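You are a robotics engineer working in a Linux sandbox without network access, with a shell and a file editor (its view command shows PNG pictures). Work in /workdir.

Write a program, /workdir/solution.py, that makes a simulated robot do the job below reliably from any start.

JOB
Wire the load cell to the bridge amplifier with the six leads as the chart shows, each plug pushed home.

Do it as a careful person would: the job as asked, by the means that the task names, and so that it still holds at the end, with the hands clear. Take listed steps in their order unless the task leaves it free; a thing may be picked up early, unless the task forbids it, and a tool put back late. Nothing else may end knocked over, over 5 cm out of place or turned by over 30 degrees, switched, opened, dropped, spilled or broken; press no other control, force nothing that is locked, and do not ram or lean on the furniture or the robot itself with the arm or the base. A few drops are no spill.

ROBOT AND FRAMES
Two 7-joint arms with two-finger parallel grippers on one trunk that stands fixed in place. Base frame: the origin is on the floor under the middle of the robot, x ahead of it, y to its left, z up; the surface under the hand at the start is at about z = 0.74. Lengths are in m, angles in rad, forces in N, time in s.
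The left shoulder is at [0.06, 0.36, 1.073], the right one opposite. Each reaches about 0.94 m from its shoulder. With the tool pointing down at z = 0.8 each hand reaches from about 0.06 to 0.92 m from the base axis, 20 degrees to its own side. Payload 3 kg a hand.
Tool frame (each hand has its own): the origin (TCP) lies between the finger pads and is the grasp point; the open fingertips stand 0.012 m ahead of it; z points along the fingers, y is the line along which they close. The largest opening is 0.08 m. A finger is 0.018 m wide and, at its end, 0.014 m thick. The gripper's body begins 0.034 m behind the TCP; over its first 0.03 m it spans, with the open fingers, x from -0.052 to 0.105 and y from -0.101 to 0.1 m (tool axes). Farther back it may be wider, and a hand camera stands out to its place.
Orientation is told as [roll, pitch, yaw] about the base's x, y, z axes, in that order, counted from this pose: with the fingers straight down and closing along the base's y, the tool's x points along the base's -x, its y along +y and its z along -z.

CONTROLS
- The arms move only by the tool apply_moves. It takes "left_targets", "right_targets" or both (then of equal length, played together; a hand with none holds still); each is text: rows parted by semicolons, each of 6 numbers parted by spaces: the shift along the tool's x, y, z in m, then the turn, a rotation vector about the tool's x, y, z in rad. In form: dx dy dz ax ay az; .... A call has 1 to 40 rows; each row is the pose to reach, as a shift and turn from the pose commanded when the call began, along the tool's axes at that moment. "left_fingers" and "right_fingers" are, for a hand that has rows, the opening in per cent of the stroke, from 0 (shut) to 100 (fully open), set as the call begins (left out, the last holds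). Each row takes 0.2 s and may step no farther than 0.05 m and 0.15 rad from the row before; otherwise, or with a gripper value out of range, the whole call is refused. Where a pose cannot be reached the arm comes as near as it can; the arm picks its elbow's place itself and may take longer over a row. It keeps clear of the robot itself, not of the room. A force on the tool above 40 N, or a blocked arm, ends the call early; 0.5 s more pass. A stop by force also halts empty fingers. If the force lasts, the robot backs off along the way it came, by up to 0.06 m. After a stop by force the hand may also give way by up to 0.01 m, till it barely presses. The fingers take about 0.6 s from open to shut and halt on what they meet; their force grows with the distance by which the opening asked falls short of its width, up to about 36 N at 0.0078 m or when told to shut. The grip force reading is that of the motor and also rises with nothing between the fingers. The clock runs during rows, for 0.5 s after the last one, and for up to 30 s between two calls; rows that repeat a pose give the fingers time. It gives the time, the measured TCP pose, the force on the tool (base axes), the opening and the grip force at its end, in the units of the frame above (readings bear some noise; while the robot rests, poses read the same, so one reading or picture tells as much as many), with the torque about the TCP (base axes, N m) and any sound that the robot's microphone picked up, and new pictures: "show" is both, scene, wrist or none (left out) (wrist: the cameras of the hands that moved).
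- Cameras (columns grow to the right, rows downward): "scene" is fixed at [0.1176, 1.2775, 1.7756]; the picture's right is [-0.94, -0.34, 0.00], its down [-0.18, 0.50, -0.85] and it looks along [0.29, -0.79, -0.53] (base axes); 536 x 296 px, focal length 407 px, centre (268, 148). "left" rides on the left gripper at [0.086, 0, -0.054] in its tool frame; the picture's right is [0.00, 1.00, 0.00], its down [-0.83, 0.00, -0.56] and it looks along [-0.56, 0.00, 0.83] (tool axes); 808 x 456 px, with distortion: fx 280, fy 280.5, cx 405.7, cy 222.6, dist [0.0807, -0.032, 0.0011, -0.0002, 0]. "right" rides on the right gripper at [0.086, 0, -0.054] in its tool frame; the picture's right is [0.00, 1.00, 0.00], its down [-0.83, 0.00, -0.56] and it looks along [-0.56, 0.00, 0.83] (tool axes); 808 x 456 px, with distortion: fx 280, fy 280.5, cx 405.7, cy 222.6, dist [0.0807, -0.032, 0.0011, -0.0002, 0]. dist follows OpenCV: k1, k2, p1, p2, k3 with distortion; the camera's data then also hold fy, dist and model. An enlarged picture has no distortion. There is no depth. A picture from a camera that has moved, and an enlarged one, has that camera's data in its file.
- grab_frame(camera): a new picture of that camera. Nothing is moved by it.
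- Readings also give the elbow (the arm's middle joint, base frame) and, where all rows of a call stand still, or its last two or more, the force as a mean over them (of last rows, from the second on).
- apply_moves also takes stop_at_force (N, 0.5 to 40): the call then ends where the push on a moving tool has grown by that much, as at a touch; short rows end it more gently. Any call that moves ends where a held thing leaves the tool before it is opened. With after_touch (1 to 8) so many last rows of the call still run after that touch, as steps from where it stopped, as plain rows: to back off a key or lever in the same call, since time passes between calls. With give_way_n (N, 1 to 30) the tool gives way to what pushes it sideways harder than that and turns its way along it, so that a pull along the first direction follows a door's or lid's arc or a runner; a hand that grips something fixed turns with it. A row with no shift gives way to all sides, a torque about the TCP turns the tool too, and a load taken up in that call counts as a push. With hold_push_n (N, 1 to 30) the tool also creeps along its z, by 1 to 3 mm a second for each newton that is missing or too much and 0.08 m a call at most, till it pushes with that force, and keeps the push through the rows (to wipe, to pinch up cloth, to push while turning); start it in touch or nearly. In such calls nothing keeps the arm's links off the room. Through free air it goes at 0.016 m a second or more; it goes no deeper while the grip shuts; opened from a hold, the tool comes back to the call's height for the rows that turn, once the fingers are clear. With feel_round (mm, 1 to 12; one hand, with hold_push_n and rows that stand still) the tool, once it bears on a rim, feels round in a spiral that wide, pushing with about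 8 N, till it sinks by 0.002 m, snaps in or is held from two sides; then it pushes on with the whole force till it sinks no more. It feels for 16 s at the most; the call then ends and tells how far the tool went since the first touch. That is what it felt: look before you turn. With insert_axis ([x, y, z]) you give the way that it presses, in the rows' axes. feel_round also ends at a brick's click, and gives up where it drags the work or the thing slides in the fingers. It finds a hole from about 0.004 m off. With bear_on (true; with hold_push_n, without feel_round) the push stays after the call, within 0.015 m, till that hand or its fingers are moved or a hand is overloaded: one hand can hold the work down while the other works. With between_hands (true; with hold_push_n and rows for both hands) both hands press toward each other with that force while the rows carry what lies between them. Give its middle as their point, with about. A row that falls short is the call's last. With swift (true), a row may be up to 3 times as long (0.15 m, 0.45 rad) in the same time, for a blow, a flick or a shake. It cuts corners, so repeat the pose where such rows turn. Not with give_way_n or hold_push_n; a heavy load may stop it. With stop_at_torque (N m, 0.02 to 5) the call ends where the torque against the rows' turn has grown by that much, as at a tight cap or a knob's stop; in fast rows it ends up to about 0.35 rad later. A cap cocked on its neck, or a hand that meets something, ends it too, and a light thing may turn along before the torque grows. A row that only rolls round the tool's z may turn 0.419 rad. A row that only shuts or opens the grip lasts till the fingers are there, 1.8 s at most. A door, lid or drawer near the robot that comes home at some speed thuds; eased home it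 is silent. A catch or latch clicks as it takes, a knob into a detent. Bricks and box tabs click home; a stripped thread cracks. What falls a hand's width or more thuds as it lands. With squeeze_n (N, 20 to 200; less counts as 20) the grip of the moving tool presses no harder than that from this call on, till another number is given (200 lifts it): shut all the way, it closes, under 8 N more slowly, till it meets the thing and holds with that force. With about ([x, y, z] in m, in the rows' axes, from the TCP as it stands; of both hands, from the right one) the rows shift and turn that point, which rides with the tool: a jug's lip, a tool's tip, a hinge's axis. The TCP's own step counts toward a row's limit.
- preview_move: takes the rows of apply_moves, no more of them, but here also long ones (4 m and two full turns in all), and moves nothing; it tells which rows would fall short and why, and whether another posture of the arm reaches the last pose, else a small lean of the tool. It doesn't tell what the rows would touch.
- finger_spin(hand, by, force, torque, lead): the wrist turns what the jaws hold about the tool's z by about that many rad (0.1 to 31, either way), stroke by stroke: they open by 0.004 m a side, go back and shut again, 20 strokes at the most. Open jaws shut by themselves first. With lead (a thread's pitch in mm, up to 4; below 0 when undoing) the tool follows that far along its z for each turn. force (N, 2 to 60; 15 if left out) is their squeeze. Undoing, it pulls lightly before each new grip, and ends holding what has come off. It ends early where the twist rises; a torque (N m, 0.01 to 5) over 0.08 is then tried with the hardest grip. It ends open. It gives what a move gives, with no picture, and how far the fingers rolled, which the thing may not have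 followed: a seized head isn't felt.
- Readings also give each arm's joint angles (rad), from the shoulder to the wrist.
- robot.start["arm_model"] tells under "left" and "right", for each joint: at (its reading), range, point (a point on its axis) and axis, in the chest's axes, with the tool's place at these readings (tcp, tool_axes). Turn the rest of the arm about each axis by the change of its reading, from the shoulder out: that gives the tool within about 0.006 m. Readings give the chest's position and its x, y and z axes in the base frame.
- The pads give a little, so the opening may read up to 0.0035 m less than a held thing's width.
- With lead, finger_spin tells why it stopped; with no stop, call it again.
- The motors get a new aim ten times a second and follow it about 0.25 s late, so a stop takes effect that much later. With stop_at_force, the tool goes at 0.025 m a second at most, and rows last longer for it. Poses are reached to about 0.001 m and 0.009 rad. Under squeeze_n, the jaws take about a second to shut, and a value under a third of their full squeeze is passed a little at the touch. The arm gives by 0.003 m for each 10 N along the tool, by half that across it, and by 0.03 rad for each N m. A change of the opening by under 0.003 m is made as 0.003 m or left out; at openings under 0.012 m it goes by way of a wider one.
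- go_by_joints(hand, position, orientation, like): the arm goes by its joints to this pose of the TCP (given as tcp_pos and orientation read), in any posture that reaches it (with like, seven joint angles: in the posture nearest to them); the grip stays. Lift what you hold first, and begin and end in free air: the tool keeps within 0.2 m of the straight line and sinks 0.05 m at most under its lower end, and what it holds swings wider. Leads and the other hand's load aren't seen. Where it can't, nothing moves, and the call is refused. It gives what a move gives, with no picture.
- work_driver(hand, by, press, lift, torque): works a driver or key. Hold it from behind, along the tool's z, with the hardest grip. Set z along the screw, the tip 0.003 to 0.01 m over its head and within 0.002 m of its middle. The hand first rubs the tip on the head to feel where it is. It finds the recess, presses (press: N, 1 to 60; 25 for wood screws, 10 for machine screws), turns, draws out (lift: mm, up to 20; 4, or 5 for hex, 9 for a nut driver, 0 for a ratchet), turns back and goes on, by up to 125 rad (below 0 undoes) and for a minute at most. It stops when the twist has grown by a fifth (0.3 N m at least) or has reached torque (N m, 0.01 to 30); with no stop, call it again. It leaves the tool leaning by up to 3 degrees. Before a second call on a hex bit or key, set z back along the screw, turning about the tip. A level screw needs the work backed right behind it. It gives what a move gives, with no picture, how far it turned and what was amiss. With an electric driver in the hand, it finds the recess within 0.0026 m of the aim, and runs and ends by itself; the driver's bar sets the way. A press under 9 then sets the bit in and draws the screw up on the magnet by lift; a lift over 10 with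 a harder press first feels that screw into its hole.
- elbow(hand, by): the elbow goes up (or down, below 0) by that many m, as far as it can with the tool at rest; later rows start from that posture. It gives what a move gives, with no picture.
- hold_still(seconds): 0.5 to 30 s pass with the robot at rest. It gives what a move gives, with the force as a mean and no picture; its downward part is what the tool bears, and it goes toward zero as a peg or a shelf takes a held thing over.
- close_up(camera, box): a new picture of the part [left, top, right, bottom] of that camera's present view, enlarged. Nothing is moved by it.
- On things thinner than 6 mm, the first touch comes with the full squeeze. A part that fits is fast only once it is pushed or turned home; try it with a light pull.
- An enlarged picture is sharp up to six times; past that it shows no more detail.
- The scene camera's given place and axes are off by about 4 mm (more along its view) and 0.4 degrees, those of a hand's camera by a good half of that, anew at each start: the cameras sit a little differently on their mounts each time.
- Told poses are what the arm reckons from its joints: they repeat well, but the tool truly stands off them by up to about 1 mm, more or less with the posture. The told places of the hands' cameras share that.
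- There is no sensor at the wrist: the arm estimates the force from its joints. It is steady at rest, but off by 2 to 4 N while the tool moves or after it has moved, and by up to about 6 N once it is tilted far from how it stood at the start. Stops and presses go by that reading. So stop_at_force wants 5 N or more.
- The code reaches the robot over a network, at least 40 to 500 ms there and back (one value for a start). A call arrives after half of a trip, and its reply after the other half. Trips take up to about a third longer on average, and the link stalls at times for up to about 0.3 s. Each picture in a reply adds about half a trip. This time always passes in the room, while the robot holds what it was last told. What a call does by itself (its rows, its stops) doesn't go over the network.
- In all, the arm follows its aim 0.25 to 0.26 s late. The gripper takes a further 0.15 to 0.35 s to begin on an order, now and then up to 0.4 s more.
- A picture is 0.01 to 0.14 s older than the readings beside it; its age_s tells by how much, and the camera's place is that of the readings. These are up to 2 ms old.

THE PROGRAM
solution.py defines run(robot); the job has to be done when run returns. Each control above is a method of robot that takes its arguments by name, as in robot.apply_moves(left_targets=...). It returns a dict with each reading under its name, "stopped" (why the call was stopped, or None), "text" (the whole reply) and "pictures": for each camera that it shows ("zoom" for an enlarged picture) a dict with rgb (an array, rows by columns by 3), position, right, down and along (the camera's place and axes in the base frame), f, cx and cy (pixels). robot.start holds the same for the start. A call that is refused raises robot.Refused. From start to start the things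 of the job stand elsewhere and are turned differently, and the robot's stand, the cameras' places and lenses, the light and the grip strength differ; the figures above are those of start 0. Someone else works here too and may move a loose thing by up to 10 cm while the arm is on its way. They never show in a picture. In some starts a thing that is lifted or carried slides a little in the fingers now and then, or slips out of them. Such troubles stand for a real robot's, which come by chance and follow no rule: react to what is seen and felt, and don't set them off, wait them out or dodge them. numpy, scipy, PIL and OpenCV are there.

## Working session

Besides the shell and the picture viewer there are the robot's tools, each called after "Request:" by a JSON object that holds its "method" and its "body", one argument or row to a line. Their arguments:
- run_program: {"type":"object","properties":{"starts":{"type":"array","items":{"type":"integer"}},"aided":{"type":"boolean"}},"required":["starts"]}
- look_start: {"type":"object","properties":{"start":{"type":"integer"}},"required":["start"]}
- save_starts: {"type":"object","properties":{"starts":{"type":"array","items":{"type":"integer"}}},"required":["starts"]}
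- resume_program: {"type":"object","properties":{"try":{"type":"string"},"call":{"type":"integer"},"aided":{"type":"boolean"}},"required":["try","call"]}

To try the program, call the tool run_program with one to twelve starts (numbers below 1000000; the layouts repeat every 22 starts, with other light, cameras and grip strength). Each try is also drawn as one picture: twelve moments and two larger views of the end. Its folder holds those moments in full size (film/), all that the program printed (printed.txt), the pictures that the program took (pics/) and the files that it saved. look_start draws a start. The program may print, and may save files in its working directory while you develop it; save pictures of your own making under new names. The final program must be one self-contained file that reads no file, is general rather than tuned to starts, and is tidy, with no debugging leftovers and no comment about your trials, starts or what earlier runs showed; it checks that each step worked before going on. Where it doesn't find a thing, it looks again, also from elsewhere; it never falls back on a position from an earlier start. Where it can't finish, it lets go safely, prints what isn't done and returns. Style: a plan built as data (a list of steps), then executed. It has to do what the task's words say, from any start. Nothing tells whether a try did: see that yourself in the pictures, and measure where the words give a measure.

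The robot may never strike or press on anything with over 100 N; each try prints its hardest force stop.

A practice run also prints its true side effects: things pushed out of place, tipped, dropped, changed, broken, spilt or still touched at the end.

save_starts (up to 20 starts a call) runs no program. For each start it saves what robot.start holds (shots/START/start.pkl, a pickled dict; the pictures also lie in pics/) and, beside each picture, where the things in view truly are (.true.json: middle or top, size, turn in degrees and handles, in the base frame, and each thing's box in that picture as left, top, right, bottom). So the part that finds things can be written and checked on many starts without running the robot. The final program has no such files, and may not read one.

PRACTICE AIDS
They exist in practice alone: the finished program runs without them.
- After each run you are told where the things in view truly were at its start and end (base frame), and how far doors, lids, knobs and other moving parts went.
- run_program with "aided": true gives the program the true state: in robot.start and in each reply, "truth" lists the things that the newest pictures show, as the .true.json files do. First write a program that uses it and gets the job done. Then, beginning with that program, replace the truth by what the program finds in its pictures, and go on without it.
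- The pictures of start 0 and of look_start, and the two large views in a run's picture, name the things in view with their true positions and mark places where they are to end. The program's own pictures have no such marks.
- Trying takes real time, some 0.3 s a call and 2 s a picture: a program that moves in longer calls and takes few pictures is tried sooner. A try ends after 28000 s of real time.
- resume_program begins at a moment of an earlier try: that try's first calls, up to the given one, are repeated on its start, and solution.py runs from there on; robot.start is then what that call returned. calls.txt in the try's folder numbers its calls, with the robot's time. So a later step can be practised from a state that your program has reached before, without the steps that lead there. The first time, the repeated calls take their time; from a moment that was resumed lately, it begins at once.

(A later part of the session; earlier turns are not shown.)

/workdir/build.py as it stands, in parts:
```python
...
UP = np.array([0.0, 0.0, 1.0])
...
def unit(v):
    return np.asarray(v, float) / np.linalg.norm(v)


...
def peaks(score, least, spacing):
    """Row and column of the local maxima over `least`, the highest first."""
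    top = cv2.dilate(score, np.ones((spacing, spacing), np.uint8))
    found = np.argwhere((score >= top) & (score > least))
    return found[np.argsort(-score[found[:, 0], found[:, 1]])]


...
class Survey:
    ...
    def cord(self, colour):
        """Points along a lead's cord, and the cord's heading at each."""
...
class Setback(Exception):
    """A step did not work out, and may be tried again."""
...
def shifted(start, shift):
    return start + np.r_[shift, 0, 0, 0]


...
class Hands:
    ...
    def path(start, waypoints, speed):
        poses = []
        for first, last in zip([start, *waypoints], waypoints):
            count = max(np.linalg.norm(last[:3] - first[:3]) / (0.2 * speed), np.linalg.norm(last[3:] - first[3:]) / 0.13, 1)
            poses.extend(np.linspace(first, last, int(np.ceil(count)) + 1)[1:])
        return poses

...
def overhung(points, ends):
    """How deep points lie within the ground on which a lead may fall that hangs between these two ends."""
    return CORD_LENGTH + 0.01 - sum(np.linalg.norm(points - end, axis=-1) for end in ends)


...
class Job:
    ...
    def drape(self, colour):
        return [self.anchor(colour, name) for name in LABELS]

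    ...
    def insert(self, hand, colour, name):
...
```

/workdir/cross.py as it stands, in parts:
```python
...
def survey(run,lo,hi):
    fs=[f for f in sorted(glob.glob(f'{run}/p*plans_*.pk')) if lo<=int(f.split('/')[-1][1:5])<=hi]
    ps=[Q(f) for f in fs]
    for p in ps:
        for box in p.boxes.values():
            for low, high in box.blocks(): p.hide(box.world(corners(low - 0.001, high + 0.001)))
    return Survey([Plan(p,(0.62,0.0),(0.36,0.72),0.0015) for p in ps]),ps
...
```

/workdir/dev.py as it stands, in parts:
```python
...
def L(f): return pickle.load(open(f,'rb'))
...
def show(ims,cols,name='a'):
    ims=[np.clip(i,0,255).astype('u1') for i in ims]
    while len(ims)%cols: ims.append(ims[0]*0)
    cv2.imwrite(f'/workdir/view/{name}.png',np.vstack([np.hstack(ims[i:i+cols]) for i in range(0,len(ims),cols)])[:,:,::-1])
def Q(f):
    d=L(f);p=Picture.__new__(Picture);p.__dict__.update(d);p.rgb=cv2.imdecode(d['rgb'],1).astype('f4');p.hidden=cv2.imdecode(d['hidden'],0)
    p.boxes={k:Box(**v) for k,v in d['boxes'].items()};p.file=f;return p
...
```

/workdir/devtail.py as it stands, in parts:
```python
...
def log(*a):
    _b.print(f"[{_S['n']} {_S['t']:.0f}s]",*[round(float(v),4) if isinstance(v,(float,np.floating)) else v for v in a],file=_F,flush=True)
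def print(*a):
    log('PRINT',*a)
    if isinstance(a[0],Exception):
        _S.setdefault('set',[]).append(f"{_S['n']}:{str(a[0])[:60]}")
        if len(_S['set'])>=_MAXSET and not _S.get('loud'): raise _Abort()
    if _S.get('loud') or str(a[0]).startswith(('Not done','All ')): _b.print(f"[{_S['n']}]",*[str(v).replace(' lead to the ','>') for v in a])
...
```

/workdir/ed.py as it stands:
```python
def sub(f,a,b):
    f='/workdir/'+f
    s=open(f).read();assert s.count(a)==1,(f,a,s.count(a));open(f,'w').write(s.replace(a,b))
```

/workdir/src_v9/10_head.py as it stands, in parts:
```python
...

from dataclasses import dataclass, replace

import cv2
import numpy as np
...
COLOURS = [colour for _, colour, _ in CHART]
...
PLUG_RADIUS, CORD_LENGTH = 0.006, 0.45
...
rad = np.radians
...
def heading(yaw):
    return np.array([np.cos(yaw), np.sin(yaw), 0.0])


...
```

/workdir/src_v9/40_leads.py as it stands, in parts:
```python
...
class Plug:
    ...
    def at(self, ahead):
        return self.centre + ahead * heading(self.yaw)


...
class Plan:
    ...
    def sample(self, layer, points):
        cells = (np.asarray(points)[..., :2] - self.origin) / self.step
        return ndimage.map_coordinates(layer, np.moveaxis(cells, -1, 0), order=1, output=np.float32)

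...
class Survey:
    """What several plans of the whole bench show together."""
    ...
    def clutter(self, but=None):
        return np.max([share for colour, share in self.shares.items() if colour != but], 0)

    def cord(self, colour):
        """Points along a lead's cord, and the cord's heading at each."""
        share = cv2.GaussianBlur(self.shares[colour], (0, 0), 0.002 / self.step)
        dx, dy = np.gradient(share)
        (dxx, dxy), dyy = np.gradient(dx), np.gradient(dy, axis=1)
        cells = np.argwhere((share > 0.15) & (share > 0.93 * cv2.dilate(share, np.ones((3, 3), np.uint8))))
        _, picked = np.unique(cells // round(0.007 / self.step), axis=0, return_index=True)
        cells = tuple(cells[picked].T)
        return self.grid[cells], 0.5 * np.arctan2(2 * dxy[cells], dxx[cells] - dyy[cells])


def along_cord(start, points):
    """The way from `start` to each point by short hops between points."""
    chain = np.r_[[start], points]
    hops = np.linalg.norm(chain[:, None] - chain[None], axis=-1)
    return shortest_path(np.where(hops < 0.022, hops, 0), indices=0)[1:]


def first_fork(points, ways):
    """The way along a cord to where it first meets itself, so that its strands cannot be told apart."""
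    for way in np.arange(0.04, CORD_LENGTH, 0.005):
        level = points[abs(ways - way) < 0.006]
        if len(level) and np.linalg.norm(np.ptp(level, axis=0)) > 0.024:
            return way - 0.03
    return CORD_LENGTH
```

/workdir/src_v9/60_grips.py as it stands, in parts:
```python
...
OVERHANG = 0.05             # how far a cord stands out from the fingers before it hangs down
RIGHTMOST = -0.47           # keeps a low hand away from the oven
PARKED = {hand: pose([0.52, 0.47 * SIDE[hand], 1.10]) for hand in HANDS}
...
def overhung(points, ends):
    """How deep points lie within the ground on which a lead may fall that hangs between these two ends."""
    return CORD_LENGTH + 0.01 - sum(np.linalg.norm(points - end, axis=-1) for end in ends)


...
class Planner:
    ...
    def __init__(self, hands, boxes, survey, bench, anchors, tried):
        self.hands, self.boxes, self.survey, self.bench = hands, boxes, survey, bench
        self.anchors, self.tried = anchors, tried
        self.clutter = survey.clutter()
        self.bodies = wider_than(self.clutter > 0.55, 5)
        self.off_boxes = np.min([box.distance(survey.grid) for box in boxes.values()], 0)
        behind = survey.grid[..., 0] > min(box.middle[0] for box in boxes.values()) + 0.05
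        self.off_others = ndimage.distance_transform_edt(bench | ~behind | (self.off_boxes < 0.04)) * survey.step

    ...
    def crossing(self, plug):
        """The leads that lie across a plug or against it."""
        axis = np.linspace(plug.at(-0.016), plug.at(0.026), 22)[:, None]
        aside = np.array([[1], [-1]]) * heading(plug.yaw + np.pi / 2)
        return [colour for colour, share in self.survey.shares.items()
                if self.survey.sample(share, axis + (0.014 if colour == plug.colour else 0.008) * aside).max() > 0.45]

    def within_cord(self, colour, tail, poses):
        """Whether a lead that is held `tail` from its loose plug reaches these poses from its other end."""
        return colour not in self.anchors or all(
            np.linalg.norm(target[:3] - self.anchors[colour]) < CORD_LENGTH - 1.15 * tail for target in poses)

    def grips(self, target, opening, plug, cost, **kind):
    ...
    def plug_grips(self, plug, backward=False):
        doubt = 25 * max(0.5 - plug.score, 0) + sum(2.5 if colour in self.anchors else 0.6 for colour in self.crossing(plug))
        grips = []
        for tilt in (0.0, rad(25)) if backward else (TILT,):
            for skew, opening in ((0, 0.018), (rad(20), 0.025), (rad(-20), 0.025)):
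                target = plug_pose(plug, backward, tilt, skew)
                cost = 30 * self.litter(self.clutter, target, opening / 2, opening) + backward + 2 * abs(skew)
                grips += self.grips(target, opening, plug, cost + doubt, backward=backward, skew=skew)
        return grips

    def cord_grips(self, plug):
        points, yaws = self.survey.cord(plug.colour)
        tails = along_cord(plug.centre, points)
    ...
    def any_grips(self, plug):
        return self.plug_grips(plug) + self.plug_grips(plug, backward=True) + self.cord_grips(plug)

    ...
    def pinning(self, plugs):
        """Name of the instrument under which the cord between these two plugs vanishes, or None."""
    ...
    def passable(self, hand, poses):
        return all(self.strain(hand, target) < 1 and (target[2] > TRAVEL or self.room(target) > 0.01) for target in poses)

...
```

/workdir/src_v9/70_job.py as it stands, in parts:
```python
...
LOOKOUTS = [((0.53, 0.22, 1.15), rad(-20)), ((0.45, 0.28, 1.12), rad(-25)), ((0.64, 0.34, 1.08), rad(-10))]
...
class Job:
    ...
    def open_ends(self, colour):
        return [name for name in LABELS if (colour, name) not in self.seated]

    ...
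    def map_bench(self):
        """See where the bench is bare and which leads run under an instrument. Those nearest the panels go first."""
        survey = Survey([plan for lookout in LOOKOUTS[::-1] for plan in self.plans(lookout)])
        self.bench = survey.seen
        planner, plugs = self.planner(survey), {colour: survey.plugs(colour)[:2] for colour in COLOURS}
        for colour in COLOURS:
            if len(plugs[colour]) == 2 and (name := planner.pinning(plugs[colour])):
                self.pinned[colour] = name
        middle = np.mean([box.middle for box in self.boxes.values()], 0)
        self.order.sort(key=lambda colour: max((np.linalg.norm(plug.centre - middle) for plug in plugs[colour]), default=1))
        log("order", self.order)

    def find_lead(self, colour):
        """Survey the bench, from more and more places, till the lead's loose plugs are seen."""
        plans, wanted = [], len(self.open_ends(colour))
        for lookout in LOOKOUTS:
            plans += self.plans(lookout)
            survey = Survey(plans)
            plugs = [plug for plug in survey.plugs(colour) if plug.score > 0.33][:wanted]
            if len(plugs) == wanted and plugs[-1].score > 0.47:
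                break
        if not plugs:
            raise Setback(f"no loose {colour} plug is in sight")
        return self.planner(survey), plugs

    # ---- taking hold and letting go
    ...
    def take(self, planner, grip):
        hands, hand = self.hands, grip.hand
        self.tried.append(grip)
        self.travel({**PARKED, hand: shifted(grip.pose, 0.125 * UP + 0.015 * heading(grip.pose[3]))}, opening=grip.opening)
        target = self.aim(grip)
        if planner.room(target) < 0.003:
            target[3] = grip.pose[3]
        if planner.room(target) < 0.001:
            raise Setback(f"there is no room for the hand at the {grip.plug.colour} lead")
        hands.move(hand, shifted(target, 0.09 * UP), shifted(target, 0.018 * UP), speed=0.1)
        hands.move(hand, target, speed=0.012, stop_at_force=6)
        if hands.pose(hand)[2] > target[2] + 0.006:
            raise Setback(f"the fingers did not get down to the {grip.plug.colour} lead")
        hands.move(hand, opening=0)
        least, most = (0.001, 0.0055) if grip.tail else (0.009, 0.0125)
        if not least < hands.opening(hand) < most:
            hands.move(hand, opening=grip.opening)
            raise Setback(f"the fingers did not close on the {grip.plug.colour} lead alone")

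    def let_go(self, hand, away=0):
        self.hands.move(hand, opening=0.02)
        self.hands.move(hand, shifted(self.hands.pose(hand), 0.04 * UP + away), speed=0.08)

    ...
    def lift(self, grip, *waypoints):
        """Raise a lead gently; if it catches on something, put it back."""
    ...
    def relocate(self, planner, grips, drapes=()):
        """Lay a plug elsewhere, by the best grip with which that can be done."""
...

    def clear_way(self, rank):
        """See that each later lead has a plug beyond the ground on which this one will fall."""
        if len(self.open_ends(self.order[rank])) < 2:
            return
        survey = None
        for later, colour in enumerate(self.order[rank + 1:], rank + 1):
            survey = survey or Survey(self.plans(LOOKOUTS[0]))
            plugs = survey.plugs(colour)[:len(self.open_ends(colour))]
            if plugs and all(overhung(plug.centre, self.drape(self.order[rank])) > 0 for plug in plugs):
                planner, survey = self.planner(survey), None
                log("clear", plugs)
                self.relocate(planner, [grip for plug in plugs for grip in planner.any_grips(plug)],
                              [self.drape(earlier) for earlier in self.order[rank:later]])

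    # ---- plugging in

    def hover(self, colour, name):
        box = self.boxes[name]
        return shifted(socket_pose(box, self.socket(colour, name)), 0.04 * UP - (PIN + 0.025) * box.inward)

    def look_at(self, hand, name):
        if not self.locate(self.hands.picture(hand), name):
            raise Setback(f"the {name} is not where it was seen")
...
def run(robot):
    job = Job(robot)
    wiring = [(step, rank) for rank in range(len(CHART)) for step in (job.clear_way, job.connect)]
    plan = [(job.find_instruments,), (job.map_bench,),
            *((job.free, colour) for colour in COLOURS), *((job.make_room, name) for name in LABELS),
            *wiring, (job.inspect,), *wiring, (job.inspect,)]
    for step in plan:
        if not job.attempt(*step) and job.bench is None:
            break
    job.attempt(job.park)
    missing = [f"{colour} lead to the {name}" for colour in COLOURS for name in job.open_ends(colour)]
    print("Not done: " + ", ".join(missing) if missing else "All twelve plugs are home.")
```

View /workdir/view/a.png

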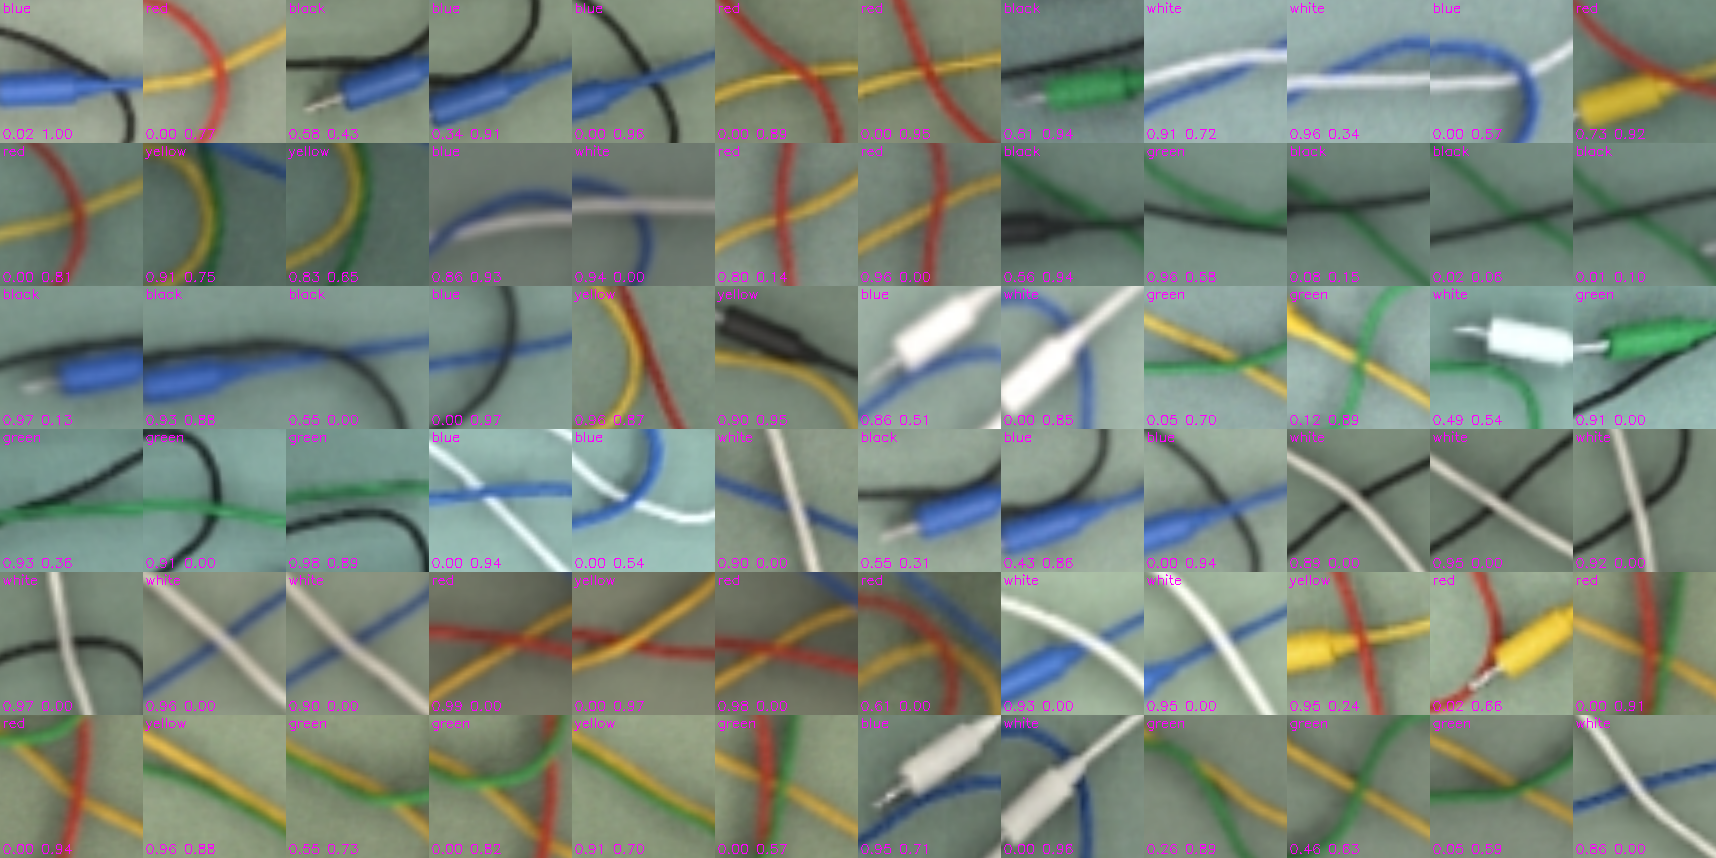

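```bash
cd /workdir && cat > /tmp/e.py <<'E'
import sys;sys.path.insert(0,'/workdir')
from ed import sub
sub('src/10_head.py','''from dataclasses import dataclass, replace
''','''from dataclasses import dataclass, replace
from itertools import combinations, permutations
''')
sub('src/40_leads.py','''        return self.grid[cells], 0.5 * np.arctan2(2 * dxy[cells], dxx[cells] - dyy[cells])
''','''        return self.grid[cells], 0.5 * np.arctan2(2 * dxy[cells], dxx[cells] - dyy[cells])

    def unbroken(self, colour, place):
        """From 0 for a cord that is hidden for a bit where it passes this place, to 1 for one that is not."""
        run, aside = (steps[..., None] for steps in np.meshgrid(np.linspace(-0.012, 0.012, 25), np.linspace(-0.005, 0.005, 11)))
        lines = np.concatenate([place + run * heading(yaw) + aside * heading(yaw + np.pi / 2) for yaw in np.arange(0, np.pi, rad(7.5))])
        shares = self.sample(self.shares[colour], lines)
        ends = np.minimum(shares[:, :6].mean(1), shares[:, -6:].mean(1)).max()
        return shares.min(1).max() / ends if ends > 0.2 else 0.5

    def overlaps(self, colours):
        """The upper lead, the lower lead and the place of each crossing among these leads."""
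        near = {colour: cv2.GaussianBlur(self.shares[colour], (0, 0), 0.004 / self.step) for colour in colours}
        for first, second in combinations(colours, 2):
            for row, column in peaks(near[first] * near[second], 0.004, 13):
                place = self.grid[row, column]
                lead = self.unbroken(first, place) - self.unbroken(second, place)
                if abs(lead) > 0.5:
                    yield (first, second, place) if lead > 0 else (second, first, place)
''')
E
python /tmp/e.py; cat > /tmp/ord.py <<'E'
import sys;sys.path.insert(0,'/workdir')
from cross import *
def f(run):
    lines=open(run+'/log.txt').read().splitlines()
    old=eval([l for l in lines if '] order' in l][-1].split('order')[1])
    n=int(next(l for l in lines if re.search(r'\] (clear|direct|relocate)',l))[1:].split()[0])
    n0=int([l for l in lines if re.search(r'\] (order|pushed)',l)][-1][1:].split()[0])
    n=min(k for k in (int(f.split('/')[-1][1:5]) for f in glob.glob(f'{run}/p*plans_r.pk')) if k>n0)
    sv,ps=survey(run,n-1,n)
    j=Job.__new__(Job);j.boxes=ps[0].boxes
    plugs={c:sv.plugs(c)[:2] for c in COLOURS}
    depth={(a,b):[overhung(p.centre,j.drape(a)) for p in plugs[b]] for a in COLOURS for b in COLOURS}
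    ov=[(a,b,round(min([np.linalg.norm(x-p.centre) for p in plugs[b]] or [1]),2)) for a,b,x in sv.overlaps(COLOURS)]
    mid=np.mean([b.middle for b in j.boxes.values()],0)
    return dict(run=run[5:],n=n,old=old,clears=sum('] clear' in l for l in lines),depth=depth,ov=ov,far={c:max([np.linalg.norm(p.centre-mid) for p in plugs[c]] or [1]) for c in COLOURS})
with Pool(2) as P_: R=P_.map(f,sorted(glob.glob('runs/05[14]_start*')+glob.glob('runs/060_start*')))
pickle.dump(R,open('sv/ord.pkl','wb'))
E
python /tmp/ord.py; cat > /tmp/ord2.py <<'E'
import pickle,numpy as np
from itertools import permutations
R=pickle.load(open('/workdir/sv/ord.pkl','rb'))
S=dict(red='R',blue='B',green='G',white='W',yellow='Y',black='K')
for r in sorted(R,key=lambda r:int(r['run'][9:])%22):
    def parts(o):
        cl=[b for i,b in enumerate(o) if any(min(r['depth'][a,b],default=0)>0 for a in o[:i])]
        half=[b for i,b in enumerate(o) if any(max(r['depth'][a,b],default=0)>0 for a in o[:i])]
        un=[(S[a]+S[b],float(d)) for a,b,d in r['ov'] if o.index(a)>o.index(b)]
        return cl,half,un
    def cost(o):
        cl,half,un=parts(o)
        return len(cl)+0.3*len(half)+sum(1.5 if d<0.12 else 0.2 for _,d in un)-0.1*sum(i*r['far'][c] for i,c in enumerate(o))
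    new=min(permutations(r['old']),key=cost)
    sh=lambda o:''.join(S[c] for c in o)+' clear '+''.join(S[c] for c in parts(o)[0]).ljust(3)+' half '+''.join(S[c] for c in parts(o)[1]).ljust(3)+' '+' '.join(f'{a}{d}' for a,d in parts(o)[2]).ljust(20)
    print(int(r['run'][9:])%22,r['run'][1:3],r['clears'],sh(r['old']),'|',sh(new) if list(new)!=r['old'] else '')
E
python /tmp/ord2.py
```

```text
0 54 1 KGWBYR clear G   half G   GK0.24               | GKWBYR clear K   half K                       
0 60 1 KGWBYR clear G   half G   GK0.24               | GKWBYR clear K   half K                       
1 51 0 GKBWYR clear     half     RY0.12 BK0.23        | GKBWRY clear     half     BK0.23              
2 54 0 GBKWRY clear     half BK                       | 
3 51 0 WKBYGR clear     half G   RY0.07 RY0.07 BK0.23 | WKBGRY clear     half G   BK0.23              
3 54 0 WKBYGR clear     half G   RY0.07 RY0.06        | WKBGRY clear     half G                       
3 60 0 WKBYGR clear     half G   RY0.08 RY0.07        | WKBGRY clear     half G                       
4 51 0 GWKBRY clear     half W   BW0.19 BW0.2 KG0.01  | BWKGRY clear G   half G   WB0.19 GK0.2        
5 51 0 WKBYRG clear     half G   RY0.01 RY0.12 BW0.16 BW0.2 | WKBRYG clear     half G   BW0.16 BW0.2        
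5 60 0 WKBYGR clear     half     RY0.02 BW0.16 BW0.2 BW0.19 | WKBRYG clear     half     BW0.16 BW0.2 BW0.19 
6 54 1 GBKWRY clear B   half BK                       | GKBWRY clear B   half B                       
7 51 0 GWKBRY clear     half WB  BW0.11               | GBWKRY clear     half W   WB0.24              
8 51 0 GKBWRY clear     half K                        | 
9 54 0 WKBRYG clear     half G                        | 
9 60 0 WKBRYG clear     half G                        | 
10 54 2 GKWBRY clear KW  half KWB YR0.18               | WKGBRY clear G   half KGB YR0.18              
10 60 3 GKWBRY clear KW  half KWB YR0.1 YR0.18         | WKGBYR clear G   half KGB RY0.24 RY0.19       
11 51 0 GKWBYR clear     half B   BK0.22               | GBKWYR clear     half K                       
11 60 0 GKWBYR clear     half B   BK0.23 KG0.12 KG0.14 | 
12 54 0 GBWKRY clear     half                          | 
12 60 0 GBWKRY clear     half                          | 
13 54 1 GWKBYR clear W   half WB                       | GBWKYR clear W   half W   WB0.14              
14 51 0 GWKBRY clear     half W                        | 
15 54 0 KBWYRG clear     half BG  RY0.14 RY0.17 GY0.15 | GKBWRY clear     half B   RG0.2               
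15 60 0 KBWYRG clear     half BG  GR0.14 RY0.19 RY0.17 GY0.14 | GKBWRY clear     half B                       
16 51 1 GKWBYR clear W   half KW  RY0.02 BW0.24        | GWKBRY clear     half WK  BW0.24              
17 51 0 BWKYRG clear     half KG  GY0.17               | BWKGYR clear     half KG                      
17 54 0 BWKYRG clear     half KG  WB0.17 GY0.17 GY0.1 GY0.05 | BWKRGY clear     half KG  WB0.17 YG0.06       
17 60 2 GBKWYR clear BW  half BKW BG0.13               | BWGKYR clear G   half GK                      
18 51 0 GWKBYR clear     half B   BW0.15 BW0.21        | GBWKYR clear     half                         
19 51 1 GKWBYR clear W   half KWB                      | GWKBYR clear     half WKB                     
19 60 1 GKWBYR clear W   half KW                       | GWKBYR clear     half WK                      
20 54 1 GWKBYR clear W   half W   RY0.05               | GWKBRY clear W   half W                       
20 60 0 GWKBYR clear     half W   RY0.04 RY0.05        | GWKBRY clear     half W                       
21 54 3 KGWBYR clear GWB half GWB RY0.03 GK0.12 WK0.24 | GWBKRY clear WK  half WBK YR0.15              
21 60 3 KGWBYR clear GWB half GWB RY0.03 WK0.24        | GWBKRY clear WK  half WBK YR0.15              
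```

```bash
cd /workdir && cat > /tmp/dr.py <<'E'
import sys;sys.path.insert(0,'/workdir')
from cross import *
def f(run):
    done=set();out=[]
    for g in sorted(glob.glob(f'{run}/p*plans_r.pk')):
        d=L(g);n=int(g.split('/')[-1][1:5])
        new=[c for c in COLOURS if c not in done and sum(k==c for k,_ in d['seated'])==2]
        if not new: continue
        sv,ps=survey(run,n-1,n);j=Job.__new__(Job);j.boxes=ps[0].boxes
        for c in new:
            done.add(c);a,b=j.drape(c);m=(a+b)/2;u=unit(a-b);v=np.cross(u,UP)
            p=sv.cord(c)[0]-m;out.append((c,np.linalg.norm(a-b),np.c_[p@v,p@u]))
    return out
with Pool(2) as P_: R=sum(P_.map(f,sorted(glob.glob('runs/05[14]_start*')+glob.glob('runs/060_start*'))),[])
pickle.dump(R,open('sv/drapes.pkl','wb'))
ims=[]
for c in COLOURS:
    im=np.full((330,560,3),255,'u1');px=lambda p:(int(280-p[1]*1000),int(50-p[0]*1000));ds=[]
    for k,d,p in R:
        if k!=c: continue
        col=tuple(int(v) for v in np.random.randint(0,200,3));ds.append(d)
        for q in p: cv2.circle(im,px(q),1,col,-1)
    d=np.mean(ds);cv2.ellipse(im,(280,50),(227,int(1000*np.sqrt(0.23**2-d*d/4-0.034**2))),0,0,360,(255,0,0));cv2.putText(im,f'{c} {d:.2f}',(5,20),0,0.6,(0,0,0));ims.append(im)
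show(ims,3)
E
python /tmp/dr.py
```

```text
(no output)
```

View /workdir/view/a.png

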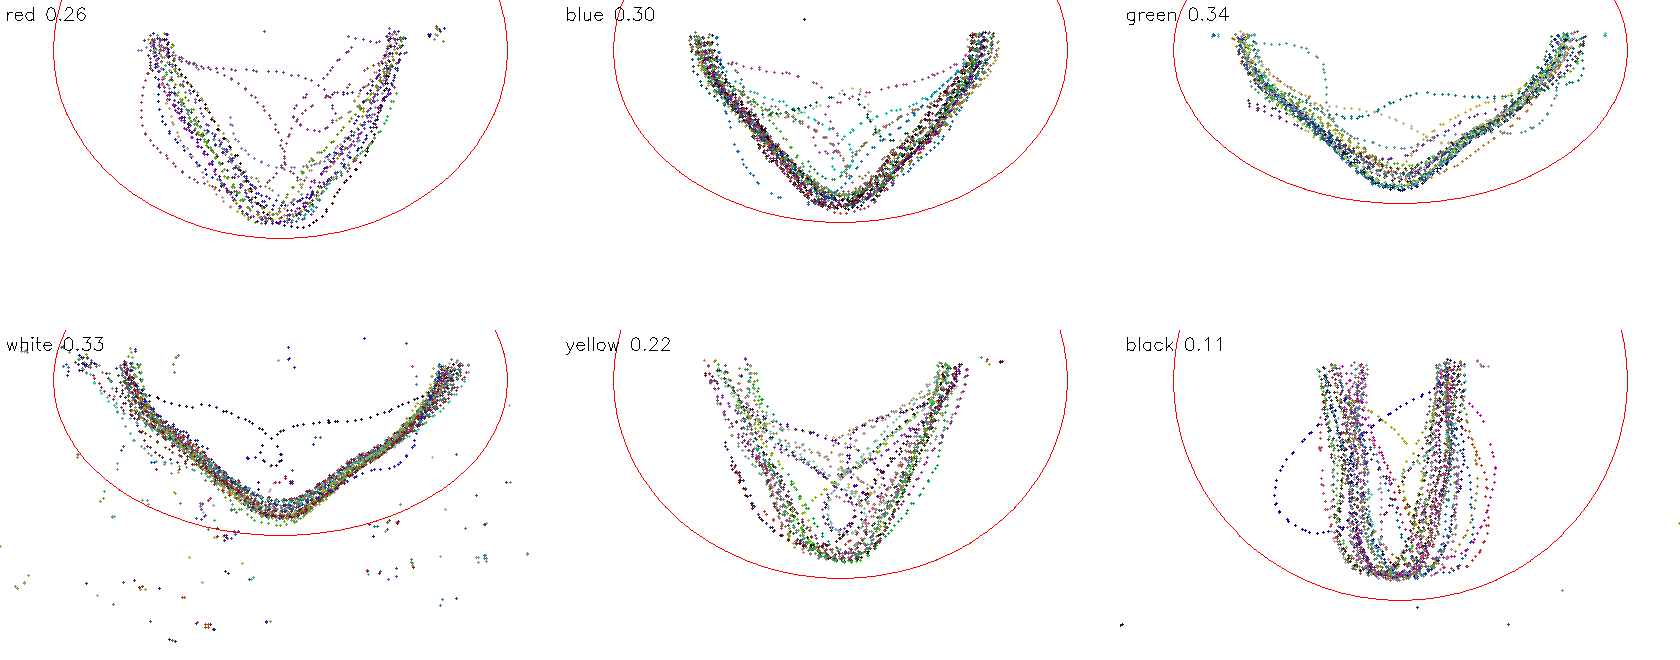

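```bash
cd /workdir && cat > /tmp/e.py <<'E'
import sys;sys.path.insert(0,'/workdir')
from ed import sub
sub('src/10_head.py','combinations, permutations','combinations, permutations, takewhile')
sub('src/40_leads.py','''        return shares.min(1).max() / ends if ends > 0.2 else 0.5

    def overlaps(self, colours):
        """The upper lead, the lower lead and the place of each crossing among these leads."""
        near = {colour: cv2.GaussianBlur(self.shares[colour], (0, 0), 0.004 / self.step) for colour in colours}
        for first, second in combinations(colours, 2):
            for row, column in peaks(near[first] * near[second], 0.004, 13):
                place = self.grid[row, column]
                lead = self.unbroken(first, place) - self.unbroken(second, place)
                if abs(lead) > 0.5:
                    yield (first, second, place) if lead > 0 else (second, first, place)
''','''        return ends > 0.2 and shares.min(1).max() < 0.3 * ends

    def overlaps(self):
        """The upper lead, the lower lead and the place of each crossing."""
        near = {colour: cv2.GaussianBlur(share, (0, 0), 0.004 / self.step) for colour, share in self.shares.items()}
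        return [(upper, lower, self.grid[row, column]) for pair in combinations(COLOURS, 2)
                for row, column in peaks(near[pair[0]] * near[pair[1]], 0.004, 13)
                for upper, lower in permutations(pair) if self.broken(lower, self.grid[row, column])]
''')
sub('src/40_leads.py','''    def unbroken(self, colour, place):
        """From 0 for a cord that is hidden for a bit where it passes this place, to 1 for one that is not."""''','''    def broken(self, colour, place):
        """Whether a cord is hidden for a bit where it passes this place."""''')
sub('src/60_grips.py','''    """How deep points lie within the ground on which a lead may fall that hangs between these two ends."""
    return CORD_LENGTH + 0.01 - sum(np.linalg.norm(points - end, axis=-1) for end in ends)
''','''    """How deep points lie within the V, with a margin, in which a lead falls that hangs between these two ends."""
    half, leftward = np.linalg.norm(ends[0] - ends[1]) / 2, unit(ends[0] - ends[1])
    aside, out = ((points - np.mean(ends, 0)) @ way for way in (leftward, np.cross(UP, leftward)))
    depth = np.sqrt(max((CORD_LENGTH / 2) ** 2 - half ** 2, 0))
    flank = unit([depth, half - 0.03])
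    return np.minimum(depth + 0.01 - out, 0.04 - flank[0] * (abs(aside) - half) - flank[1] * out)
''')
sub('src/60_grips.py','''RIGHTMOST =''','''HOOK = 0.12                 # a lead that lies across a cord this near the held plug is carried along
RIGHTMOST =''')
sub('src/60_grips.py','''        self.clutter = survey.clutter()
''','''        self.clutter, self.overlaps = survey.clutter(), survey.overlaps()
''')
sub('src/60_grips.py','''    def within_cord(self''','''    def free_run(self, plug):
        """How far from a plug the nearest other lead lies across its cord."""
        places = [place for _, lower, place in self.overlaps if lower == plug.colour and unit(plug.at(0.02) - place) @ heading(plug.yaw) > 0.85]
        return min((np.linalg.norm(place - plug.centre) for place in places), default=CORD_LENGTH)

    def slipping_out(self, grip):
        """Poses that draw a held plug ahead, as far as there is room, till no lead lies across its cord near it."""
        plug, run = grip.plug, self.free_run(grip.plug)
        ways = np.arange(0, HOOK + 0.07 - run, 0.02) if run < HOOK and not grip.tail else []
        return list(takewhile(lambda target: self.passable(grip.hand, [target]) and self.within_cord(plug.colour, 0.05, [target]),
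                              (shifted(grip.pose, 0.012 * UP + way * heading(plug.yaw)) for way in ways)))

    def within_cord(self''')
sub('src/60_grips.py','''                grips += self.grips(target, opening, plug, cost + doubt, backward=backward, skew=skew)
        return grips''','''                grips += self.grips(target, opening, plug, cost + doubt, backward=backward, skew=skew)
        if (run := self.free_run(plug)) < HOOK:
            for grip in grips:
                grip.cost += 0.5 + 1.5 * (run + 0.02 * len(self.slipping_out(grip)[1:]) < HOOK)
        return grips''')
sub('src/70_job.py','''        """See where the bench is bare and which leads run under an instrument. Those nearest the panels go first."""''','''        """See where the bench is bare and which leads run under an instrument."""''')
sub('src/70_job.py','''        planner, plugs = self.planner(survey), {colour: survey.plugs(colour)[:2] for colour in COLOURS}
        for colour in COLOURS:
            if len(plugs[colour]) == 2 and (name := planner.pinning(plugs[colour])):
                self.pinned[colour] = name
        middle = np.mean([box.middle for box in self.boxes.values()], 0)
        self.order.sort(key=lambda colour: max((np.linalg.norm(plug.centre - middle) for plug in plugs[colour]), default=1))
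        log("order", self.order)

    def find_lead(self, colour):
        """Survey the bench, from more and more places, till the lead's loose plugs are seen."""
        plans, wanted = [], len(self.open_ends(colour))
        for lookout in LOOKOUTS:
            plans += self.plans(lookout)
            survey = Survey(plans)
            plugs = [plug for plug in survey.plugs(colour) if plug.score > 0.33][:wanted]
            if len(plugs) == wanted and plugs[-1].score > 0.47:
                break
        if not plugs:
            raise Setback(f"no loose {colour} plug is in sight")
        return self.planner(survey), plugs
''','''        planner = self.planner(survey)
        for colour in COLOURS:
            if len(plugs := survey.plugs(colour)[:2]) == 2 and (name := planner.pinning(plugs)):
                self.pinned[colour] = name

    def find_leads(self, colours):
        """Survey the bench, from more and more places, till the loose plugs of these leads are seen."""
        plans, wanted = [], {colour: len(self.open_ends(colour)) for colour in colours}
        for lookout in LOOKOUTS:
            plans += self.plans(lookout)
            survey = Survey(plans)
            plugs = {colour: [plug for plug in survey.plugs(colour) if plug.score > 0.33][:wanted[colour]] for colour in colours}
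            if all(sum(plug.score > 0.47 for plug in plugs[colour]) == wanted[colour] for colour in colours):
                break
        return self.planner(survey), plugs

    def find_lead(self, colour):
        planner, plugs = self.find_leads([colour])
        if not plugs[colour]:
            raise Setback(f"no loose {colour} plug is in sight")
        return planner, plugs[colour]
''')
sub('src/70_job.py','''            raise Setback(f"the fingers did not close on the {grip.plug.colour} lead alone")
''','''            raise Setback(f"the fingers did not close on the {grip.plug.colour} lead alone")
        if len(poses := planner.slipping_out(replace(grip, pose=target))) > 1:
            log("slip out", planner.free_run(grip.plug), len(poses))
            self.lift(grip, poses[0], poses[-1])
''')
s=open('src/70_job.py').read()
a=s.index('    def clear_way');b=s.index('    # ---- plugging in')
s=s[:a]+'''    def sort_leads(self, rank):
        """Put the leads from this rank on into the order in which they get least in each other's way."""
        colours = self.order[rank:]
        if len(colours) < 2 or any(len(self.open_ends(colour)) < 2 for colour in colours):
            return
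        planner, plugs = self.find_leads(colours)
        middle = np.mean([box.middle for box in self.boxes.values()], 0)
        away = {colour: max((np.linalg.norm(plug.centre - middle) for plug in plugs[colour]), default=0) for colour in colours}
        buried = {(first, later): sum(overhung(plug.centre, self.drape(first)) > 0 for plug in plugs[later])
                  for first, later in permutations(colours, 2)}
        dragged = dict.fromkeys(buried, 0)
        for upper, lower, place in planner.overlaps:
            if (lower, upper) in dragged:
                dragged[lower, upper] += 0.3 + any(np.linalg.norm(place - plug.centre) < HOOK for plug in plugs[lower])

        def trouble(order):
            return (sum(max(buried[first, later] for first in order[:i]) ** 2 / 4 - 0.3 * i * away[later] for i, later in enumerate(order) if i)
                    + sum(dragged[pair] for pair in combinations(order, 2)))

        self.order[rank:] = min(permutations(colours), key=trouble)
        log("order", self.order[rank:], {k: v for k, v in dragged.items() if v})

    def clear_way(self, rank):
        """See that each later lead has a plug beyond the ground on which this one will fall."""
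        if len(self.open_ends(self.order[rank])) < 2:
            return
        plugs = None
        for later, colour in enumerate(self.order[rank + 1:], rank + 1):
            if not plugs:
                planner, plugs = self.find_leads(self.order[later:])
            if plugs[colour] and all(overhung(plug.centre, self.drape(self.order[rank])) > 0 for plug in plugs[colour]):
                log("clear", plugs[colour])
                self.relocate(planner, [grip for plug in plugs[colour] for grip in planner.any_grips(plug)],
                              [self.drape(earlier) for earlier in self.order[rank:later]])
                plugs = None

'''+s[b:]
s=s.replace('(job.clear_way, job.connect)','(job.sort_leads, job.clear_way, job.connect)')
open('src/70_job.py','w').write(s)
E
python /tmp/e.py; cat > /tmp/ord3.py <<'E'
import sys;sys.path.insert(0,'/workdir')
from cross import *
import dev
dev.log=lambda *a:None
S=dict(red='R',blue='B',green='G',white='W',yellow='Y',black='K')
def f(r):
    run='runs/'+r['run'];n0=int([l for l in open(run+'/log.txt') if '] order' in l][-1][1:].split()[0])
    sv,ps=survey(run,n0-7,n0)
    j=Job.__new__(Job);j.boxes=Q(glob.glob(f"{run}/p{r['n']:04d}_plans_r.pk")[0]).boxes;j.seated=set();j.order=list(COLOURS)
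    plugs={c:sv.plugs(c)[:2] for c in COLOURS}
    class PL: overlaps=sv.overlaps()
    j.find_leads=lambda c:(PL,plugs);t=time.time();sv.overlaps();j.sort_leads(0);t=time.time()-t
    def sh(o):
        k={b:max(sum(overhung(p.centre,j.drape(a))>0 for p in plugs[b]) for a in o[:i]) for i,b in enumerate(o) if i}
        un=[f"{S[a]}{S[b]}{100*min(np.linalg.norm(x-p.centre) for p in plugs[b]):.0f}" for a,b,x in PL.overlaps if o.index(a)>o.index(b)]
        return (''.join(S[c] for c in o)+' c:'+''.join(S[c] for c in k if k[c]==2)+' h:'+''.join(S[c] for c in k if k[c]==1)+' '+' '.join(un)).ljust(40)
    return f"{int(r['run'][9:])%22:2d} {r['run'][1:3]} {sh(r['old'])}| {sh(j.order)} {t:.2f}"
with Pool(2) as P_: print(*sorted(P_.map(f,pickle.load(open('sv/ord.pkl','rb')))),sep='\n')
E
python /tmp/ord3.py
```

```text
 0 54 KGWBYR c:G h: GK24                      | GKWBYR c:K h:                            0.07
 0 60 KGWBYR c:G h: GK19 GK24                 | GKWBYR c:K h:                            0.07
 1 51 GKBWYR c: h:KW RY12 BK23                | GBKWRY c: h:KW                           0.06
 2 54 GBKWRY c: h:K RW1 RW1                   | GKBRWY c: h:                             0.08
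 3 51 WKBYGR c: h:G RY8 RY6 BK24              | WBKGRY c: h:KG                           0.07
 3 54 WKBYGR c: h:G RY7 RY7 RY8               | WKBGRY c: h:G                            0.06
 3 60 WKBYGR c: h:G RW1 RY7 RY7               | KRWBYG c: h:G                            0.08
 4 51 GWKBRY c: h: BW19                       | GWKBRY c: h: BW19                        0.08
 5 51 WKBYRG c: h:G RW1 RY12 BW20 BW16 KW19 KW2| KRWBYG c: h:G BW20 BW16                  0.07
 5 60 WKBYGR c: h:G RY2 BW20 BW16             | WKBRYG c: h:G BW20 BW16                  0.07
 6 54 GBKWRY c:B h:K RW1 RW1                  | GKBRWY c:B h: WR20                       0.08
 7 51 GWKBRY c: h:W RW1                       | GKBRWY c: h:W                            0.07
 8 51 GKBWRY c: h:K                           | GKBWRY c: h:K                            0.06
 9 54 WKBRYG c: h:G                           | WKBRYG c: h:G                            0.06
 9 60 WKBRYG c: h:G KW2                       | KWBRYG c: h:G                            0.06
10 54 GKWBRY c:K h:W YR18 YR11                | KGWBYR c: h:W RY24 RY19 RY20             0.08
10 60 GKWBRY c:K h:W YR18 YR10 BK20 WK19 WK18 | KGWBYR c: h:W RY24 RY20 RY19 BK20 WK19 WK18 0.08
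11 51 GKWBYR c: h:K BK23 WG24 KG13 KG18       | GKWBYR c: h:K BK23 WG24 KG13 KG18        0.08
11 60 GKWBYR c: h:K RW1 BK23 WG24 KG12 KG14 KG18 KG17| GKBRWY c: h:K BK23 WG24 KG12 KG14 KG18 KG17 0.07
12 54 GBWKRY c: h:                            | GBWKRY c: h:                             0.06
12 60 GBWKRY c: h: WG25                       | GBWKRY c: h: WG25                        0.05
13 54 GWKBYR c:W h: RY2 RY1                   | GWKBRY c:W h:                            0.08
14 51 GWKBRY c: h:                            | GWKBRY c: h:                             0.06
15 54 KBWYRG c: h:G GR11 RY17 RY15 GY15 GY15  | KBWGRY c: h:G RG20 YG21                  0.07
15 60 KBWYRG c: h:G RY19 RY16                 | KBWRYG c: h:G                            0.08
16 51 GKWBYR c:K h: RW1 RW1 RY1 RY2 BW24      | KGRWBY c: h: BW24                        0.10
17 51 BWKYRG c: h:KG WB16 WB2 GY18            | KWBYRG c:B h:G GY18                      0.08
17 54 BWKYRG c: h:KG WB17 WB2 KB1 KB2 GY17 GY5| KWBRGY c:B h:G YG6                       0.08
17 60 GBKWYR c:B h:KW BG13                    | BWGKYR c:G h:K                           0.07
18 51 GWKBYR c: h: BW15 BW20 KW14             | GBWKYR c: h: KW14                        0.09
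19 51 GKWBYR c:K h: WG21 KG22 KG16 KG19 WK24  | GWKBYR c:K h: WG21 KG22 KG16 KG19        0.08
19 60 GKWBYR c:K h: WG23 WG17 WG22 KG23 KG17  | GKWBYR c:K h: WG23 WG17 WG22 KG23 KG17   0.08
20 54 GWKBYR c: h:W RY5                       | GWKBRY c: h:W                            0.07
20 60 GWKBYR c: h:W RY4 RY5                   | GWKBRY c: h:W                            0.06
21 54 KGWBYR c:WB h: RY2 WG25 WK24            | KWGBRY c:GB h: YR15 WK24                 0.08
21 60 KGWBYR c:WB h: RY3 WG24 WK24            | BWKGRY c:KG h: YR15 YR14                 0.09
```

```bash
cd /workdir && cat > /tmp/e.py <<'E'
s=open('/workdir/src/40_leads.py').read()
a=s.index('    def broken(');b=s.index('def along_cord')
s=s[:a]+'''    def passing(self, colour, place):
        """How plainly a cord shows on both sides of a place, and where it is faintest in between."""
        run, aside = (steps[..., None] for steps in np.meshgrid(np.linspace(-0.014, 0.014, 29), np.linspace(-0.005, 0.005, 11)))
        lines = np.concatenate([place + run * heading(yaw) + aside * heading(yaw + np.pi / 2) for yaw in np.arange(0, np.pi, rad(7.5))])
        shares = self.sample(self.shares[colour], lines)
        return np.minimum(shares[:, :7].min(1), shares[:, -7:].min(1)).max(), shares[:, 4:-4].min(1).max()

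    def overlaps(self):
        """The upper lead, the lower lead and the place of each crossing."""
        near = {colour: cv2.GaussianBlur(share, (0, 0), 0.004 / self.step) for colour, share in self.shares.items()}
        for pair in combinations(COLOURS, 2):
            for row, column in peaks(near[pair[0]] * near[pair[1]], 0.004, 13):
                beside, between = np.transpose([self.passing(colour, self.grid[row, column]) for colour in pair])
                for lower in np.flatnonzero((between < 0.3 * beside) & (beside.min() > 0.2)):
                    yield pair[1 - lower], pair[lower], self.grid[row, column]


'''+s[b:]
open('/workdir/src/40_leads.py','w').write(s)
import sys;sys.path.insert(0,'/workdir')
from ed import sub
sub('src/60_grips.py','survey.clutter(), survey.overlaps()','survey.clutter(), list(survey.overlaps())')
E
python /tmp/e.py; sed -i 's/overlaps=sv.overlaps()/overlaps=list(sv.overlaps())/' /tmp/ord3.py; python /tmp/ord3.py
```

```text
 0 54 KGWBYR c:G h:                           | KGWBYR c:G h:                            0.01
 0 60 KGWBYR c:G h:                           | KGWBYR c:G h:                            0.01
 1 51 GKBWYR c: h:KW RY12                     | GKBWRY c: h:KW                           0.01
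 2 54 GBKWRY c: h:K                           | GKBWRY c: h:                             0.01
 3 51 WKBYGR c: h:G RY8 RY6                   | WKBGRY c: h:G                            0.01
 3 54 WKBYGR c: h:G RY7 RY8                   | WKBGRY c: h:G                            0.01
 3 60 WKBYGR c: h:G RY7 RY7                   | WKBGRY c: h:G                            0.01
 4 51 GWKBRY c: h: BW19                       | GKBWRY c: h:                             0.01
 5 51 WKBYRG c: h:G RY12 BW16                 | WKBRYG c: h:G BW16                       0.01
 5 60 WKBYGR c: h:G BW20 BW16                 | WKBYGR c: h:G BW20 BW16                  0.01
 6 54 GBKWRY c:B h:K                          | GKBWRY c:B h:                            0.01
 7 51 GWKBRY c: h:W                           | GWKBRY c: h:W                            0.01
 8 51 GKBWRY c: h:K                           | GKBWRY c: h:K                            0.01
 9 54 WKBRYG c: h:G                           | WKBRYG c: h:G                            0.01
 9 60 WKBRYG c: h:G                           | WKBRYG c: h:G                            0.01
10 54 GKWBRY c:K h:W                          | KGWBRY c: h:W                            0.01
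10 60 GKWBRY c:K h:W                          | KGWBRY c: h:W                            0.01
11 51 GKWBYR c: h:K KG13                      | GKWBYR c: h:K KG13                       0.01
11 60 GKWBYR c: h:K KG14 KG18 KG17            | GKWBYR c: h:K KG14 KG18 KG17             0.01
12 54 GBWKRY c: h:                            | GBWKRY c: h:                             0.01
12 60 GBWKRY c: h:                            | GBWKRY c: h:                             0.01
13 54 GWKBYR c:W h:                           | GWKBYR c:W h:                            0.01
14 51 GWKBRY c: h:                            | GWKBRY c: h:                             0.01
15 54 KBWYRG c: h:G RY17 RY15 GY15            | KGBWRY c: h:                             0.01
15 60 KBWYRG c: h:G RY19 RY16                 | KBWRYG c: h:G                            0.01
16 51 GKWBYR c:K h: RY2 BW24                  | KGBWRY c: h:                             0.01
17 51 BWKYRG c: h:KG                          | BWKYRG c: h:KG                           0.01
17 54 BWKYRG c: h:KG                          | BWKYRG c: h:KG                           0.01
17 60 GBKWYR c:B h:KW BG13                    | BWGKYR c:G h:K                           0.01
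18 51 GWKBYR c: h: BW15 BW20                  | GBWKYR c: h:                             0.01
19 51 GKWBYR c:K h: KG22 KG16 KG19            | GKWBYR c:K h: KG22 KG16 KG19             0.01
19 60 GKWBYR c:K h: KG23 KG17                 | GKWBYR c:K h: KG23 KG17                  0.01
20 54 GWKBYR c: h:W RY5                       | GWKBRY c: h:W                            0.01
20 60 GWKBYR c: h:W RY4 RY5                   | GWKBRY c: h:W                            0.01
21 54 KGWBYR c:WB h: RY2 WK24                 | BWKGRY c:KG h: YR15                      0.01
21 60 KGWBYR c:WB h: RY3 WK24                 | BWKGRY c:KG h:                           0.01
```

```bash
cd /workdir && cat > /tmp/e.py <<'E'
import sys;sys.path.insert(0,'/workdir')
from ed import sub
sub('src/40_leads.py','np.minimum(shares[:, :7].min(1), shares[:, -7:].min(1)).max(), shares[:, 4:-4].min(1).max()','np.minimum(shares[:, :7].mean(1), shares[:, -7:].mean(1)).max(), shares[:, 2:-2].min(1).max()')
E
python /tmp/e.py; python /tmp/ord3.py
```

```text
 0 54 KGWBYR c:G h: GK24                      | GKWBYR c:K h:                            0.01
 0 60 KGWBYR c:G h: GK24                      | GKWBYR c:K h:                            0.01
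 1 51 GKBWYR c: h:KW RY12                     | GKBWRY c: h:KW                           0.01
 2 54 GBKWRY c: h:K                           | GKBWRY c: h:                             0.01
 3 51 WKBYGR c: h:G RY8 RY6 BK24              | WBKGRY c: h:KG                           0.01
 3 54 WKBYGR c: h:G RY7 RY7 RY8 BK24          | WBKGRY c: h:KG                           0.01
 3 60 WKBYGR c: h:G RY7 RY7 BK23              | WBKGRY c: h:KG                           0.01
 4 51 GWKBRY c: h: BW19                       | GKBWRY c: h:                             0.01
 5 51 WKBYRG c: h:G RY12 BW20 BW16            | WKBRYG c: h:G BW20 BW16                  0.01
 5 60 WKBYGR c: h:G RY2 BW20 BW16             | WKBRYG c: h:G BW20 BW16                  0.01
 6 54 GBKWRY c:B h:K                          | GKBWRY c:B h:                            0.01
 7 51 GWKBRY c: h:W                           | GWKBRY c: h:W                            0.01
 8 51 GKBWRY c: h:K                           | GKBWRY c: h:K                            0.01
 9 54 WKBRYG c: h:G                           | WKBRYG c: h:G                            0.01
 9 60 WKBRYG c: h:G                           | WKBRYG c: h:G                            0.01
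10 54 GKWBRY c:K h:W YR17 YR18 YR11           | KGWBYR c: h:W RY24 RY19 RY20             0.01
10 60 GKWBRY c:K h:W YR9 YR17 YR18 YR10       | KGWBYR c: h:W RY24 RY20 RY19             0.01
11 51 GKWBYR c: h:K BK23 KG13 KG18            | GKWBYR c: h:K BK23 KG13 KG18             0.01
11 60 GKWBYR c: h:K BK23 KG14 KG18 KG17       | GKWBYR c: h:K BK23 KG14 KG18 KG17        0.01
12 54 GBWKRY c: h:                            | GBWKRY c: h:                             0.01
12 60 GBWKRY c: h:                            | GBWKRY c: h:                             0.01
13 54 GWKBYR c:W h: RY2                       | GWKBRY c:W h:                            0.01
14 51 GWKBRY c: h:                            | GWKBRY c: h:                             0.01
15 54 KBWYRG c: h:G RY17 RY15 GY15 GY15       | KGBWRY c: h: YG21                        0.01
15 60 KBWYRG c: h:G RY19 RY16                 | KBWRYG c: h:G                            0.01
16 51 GKWBYR c:K h: RY2 BW24                  | KGWBRY c: h: BW24                        0.01
17 51 BWKYRG c: h:KG WB16 GY16 GY18           | BWKYRG c: h:KG WB16 GY16 GY18            0.01
17 54 BWKYRG c: h:KG WB17 GY17 GY10 GY5       | BWKRGY c: h:KG WB17 YG6                  0.01
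17 60 GBKWYR c:B h:KW BG13                    | BWGKYR c:G h:K                           0.01
18 51 GWKBYR c: h: BW15 BW20                  | GBWKYR c: h:                             0.01
19 51 GKWBYR c:K h: KG22 KG16 KG19            | GKWBYR c:K h: KG22 KG16 KG19             0.01
19 60 GKWBYR c:K h: KG23 KG17                 | GKWBYR c:K h: KG23 KG17                  0.01
20 54 GWKBYR c: h:W RY5                       | GWKBRY c: h:W                            0.01
20 60 GWKBYR c: h:W RY4 RY5                   | GWKBRY c: h:W                            0.01
21 54 KGWBYR c:WB h: RY2 WK24                 | BWKGRY c:KG h: YR15                      0.01
21 60 KGWBYR c:WB h: RY3 WK24                 | BWKGRY c:KG h: YR15 YR14                 0.01
```

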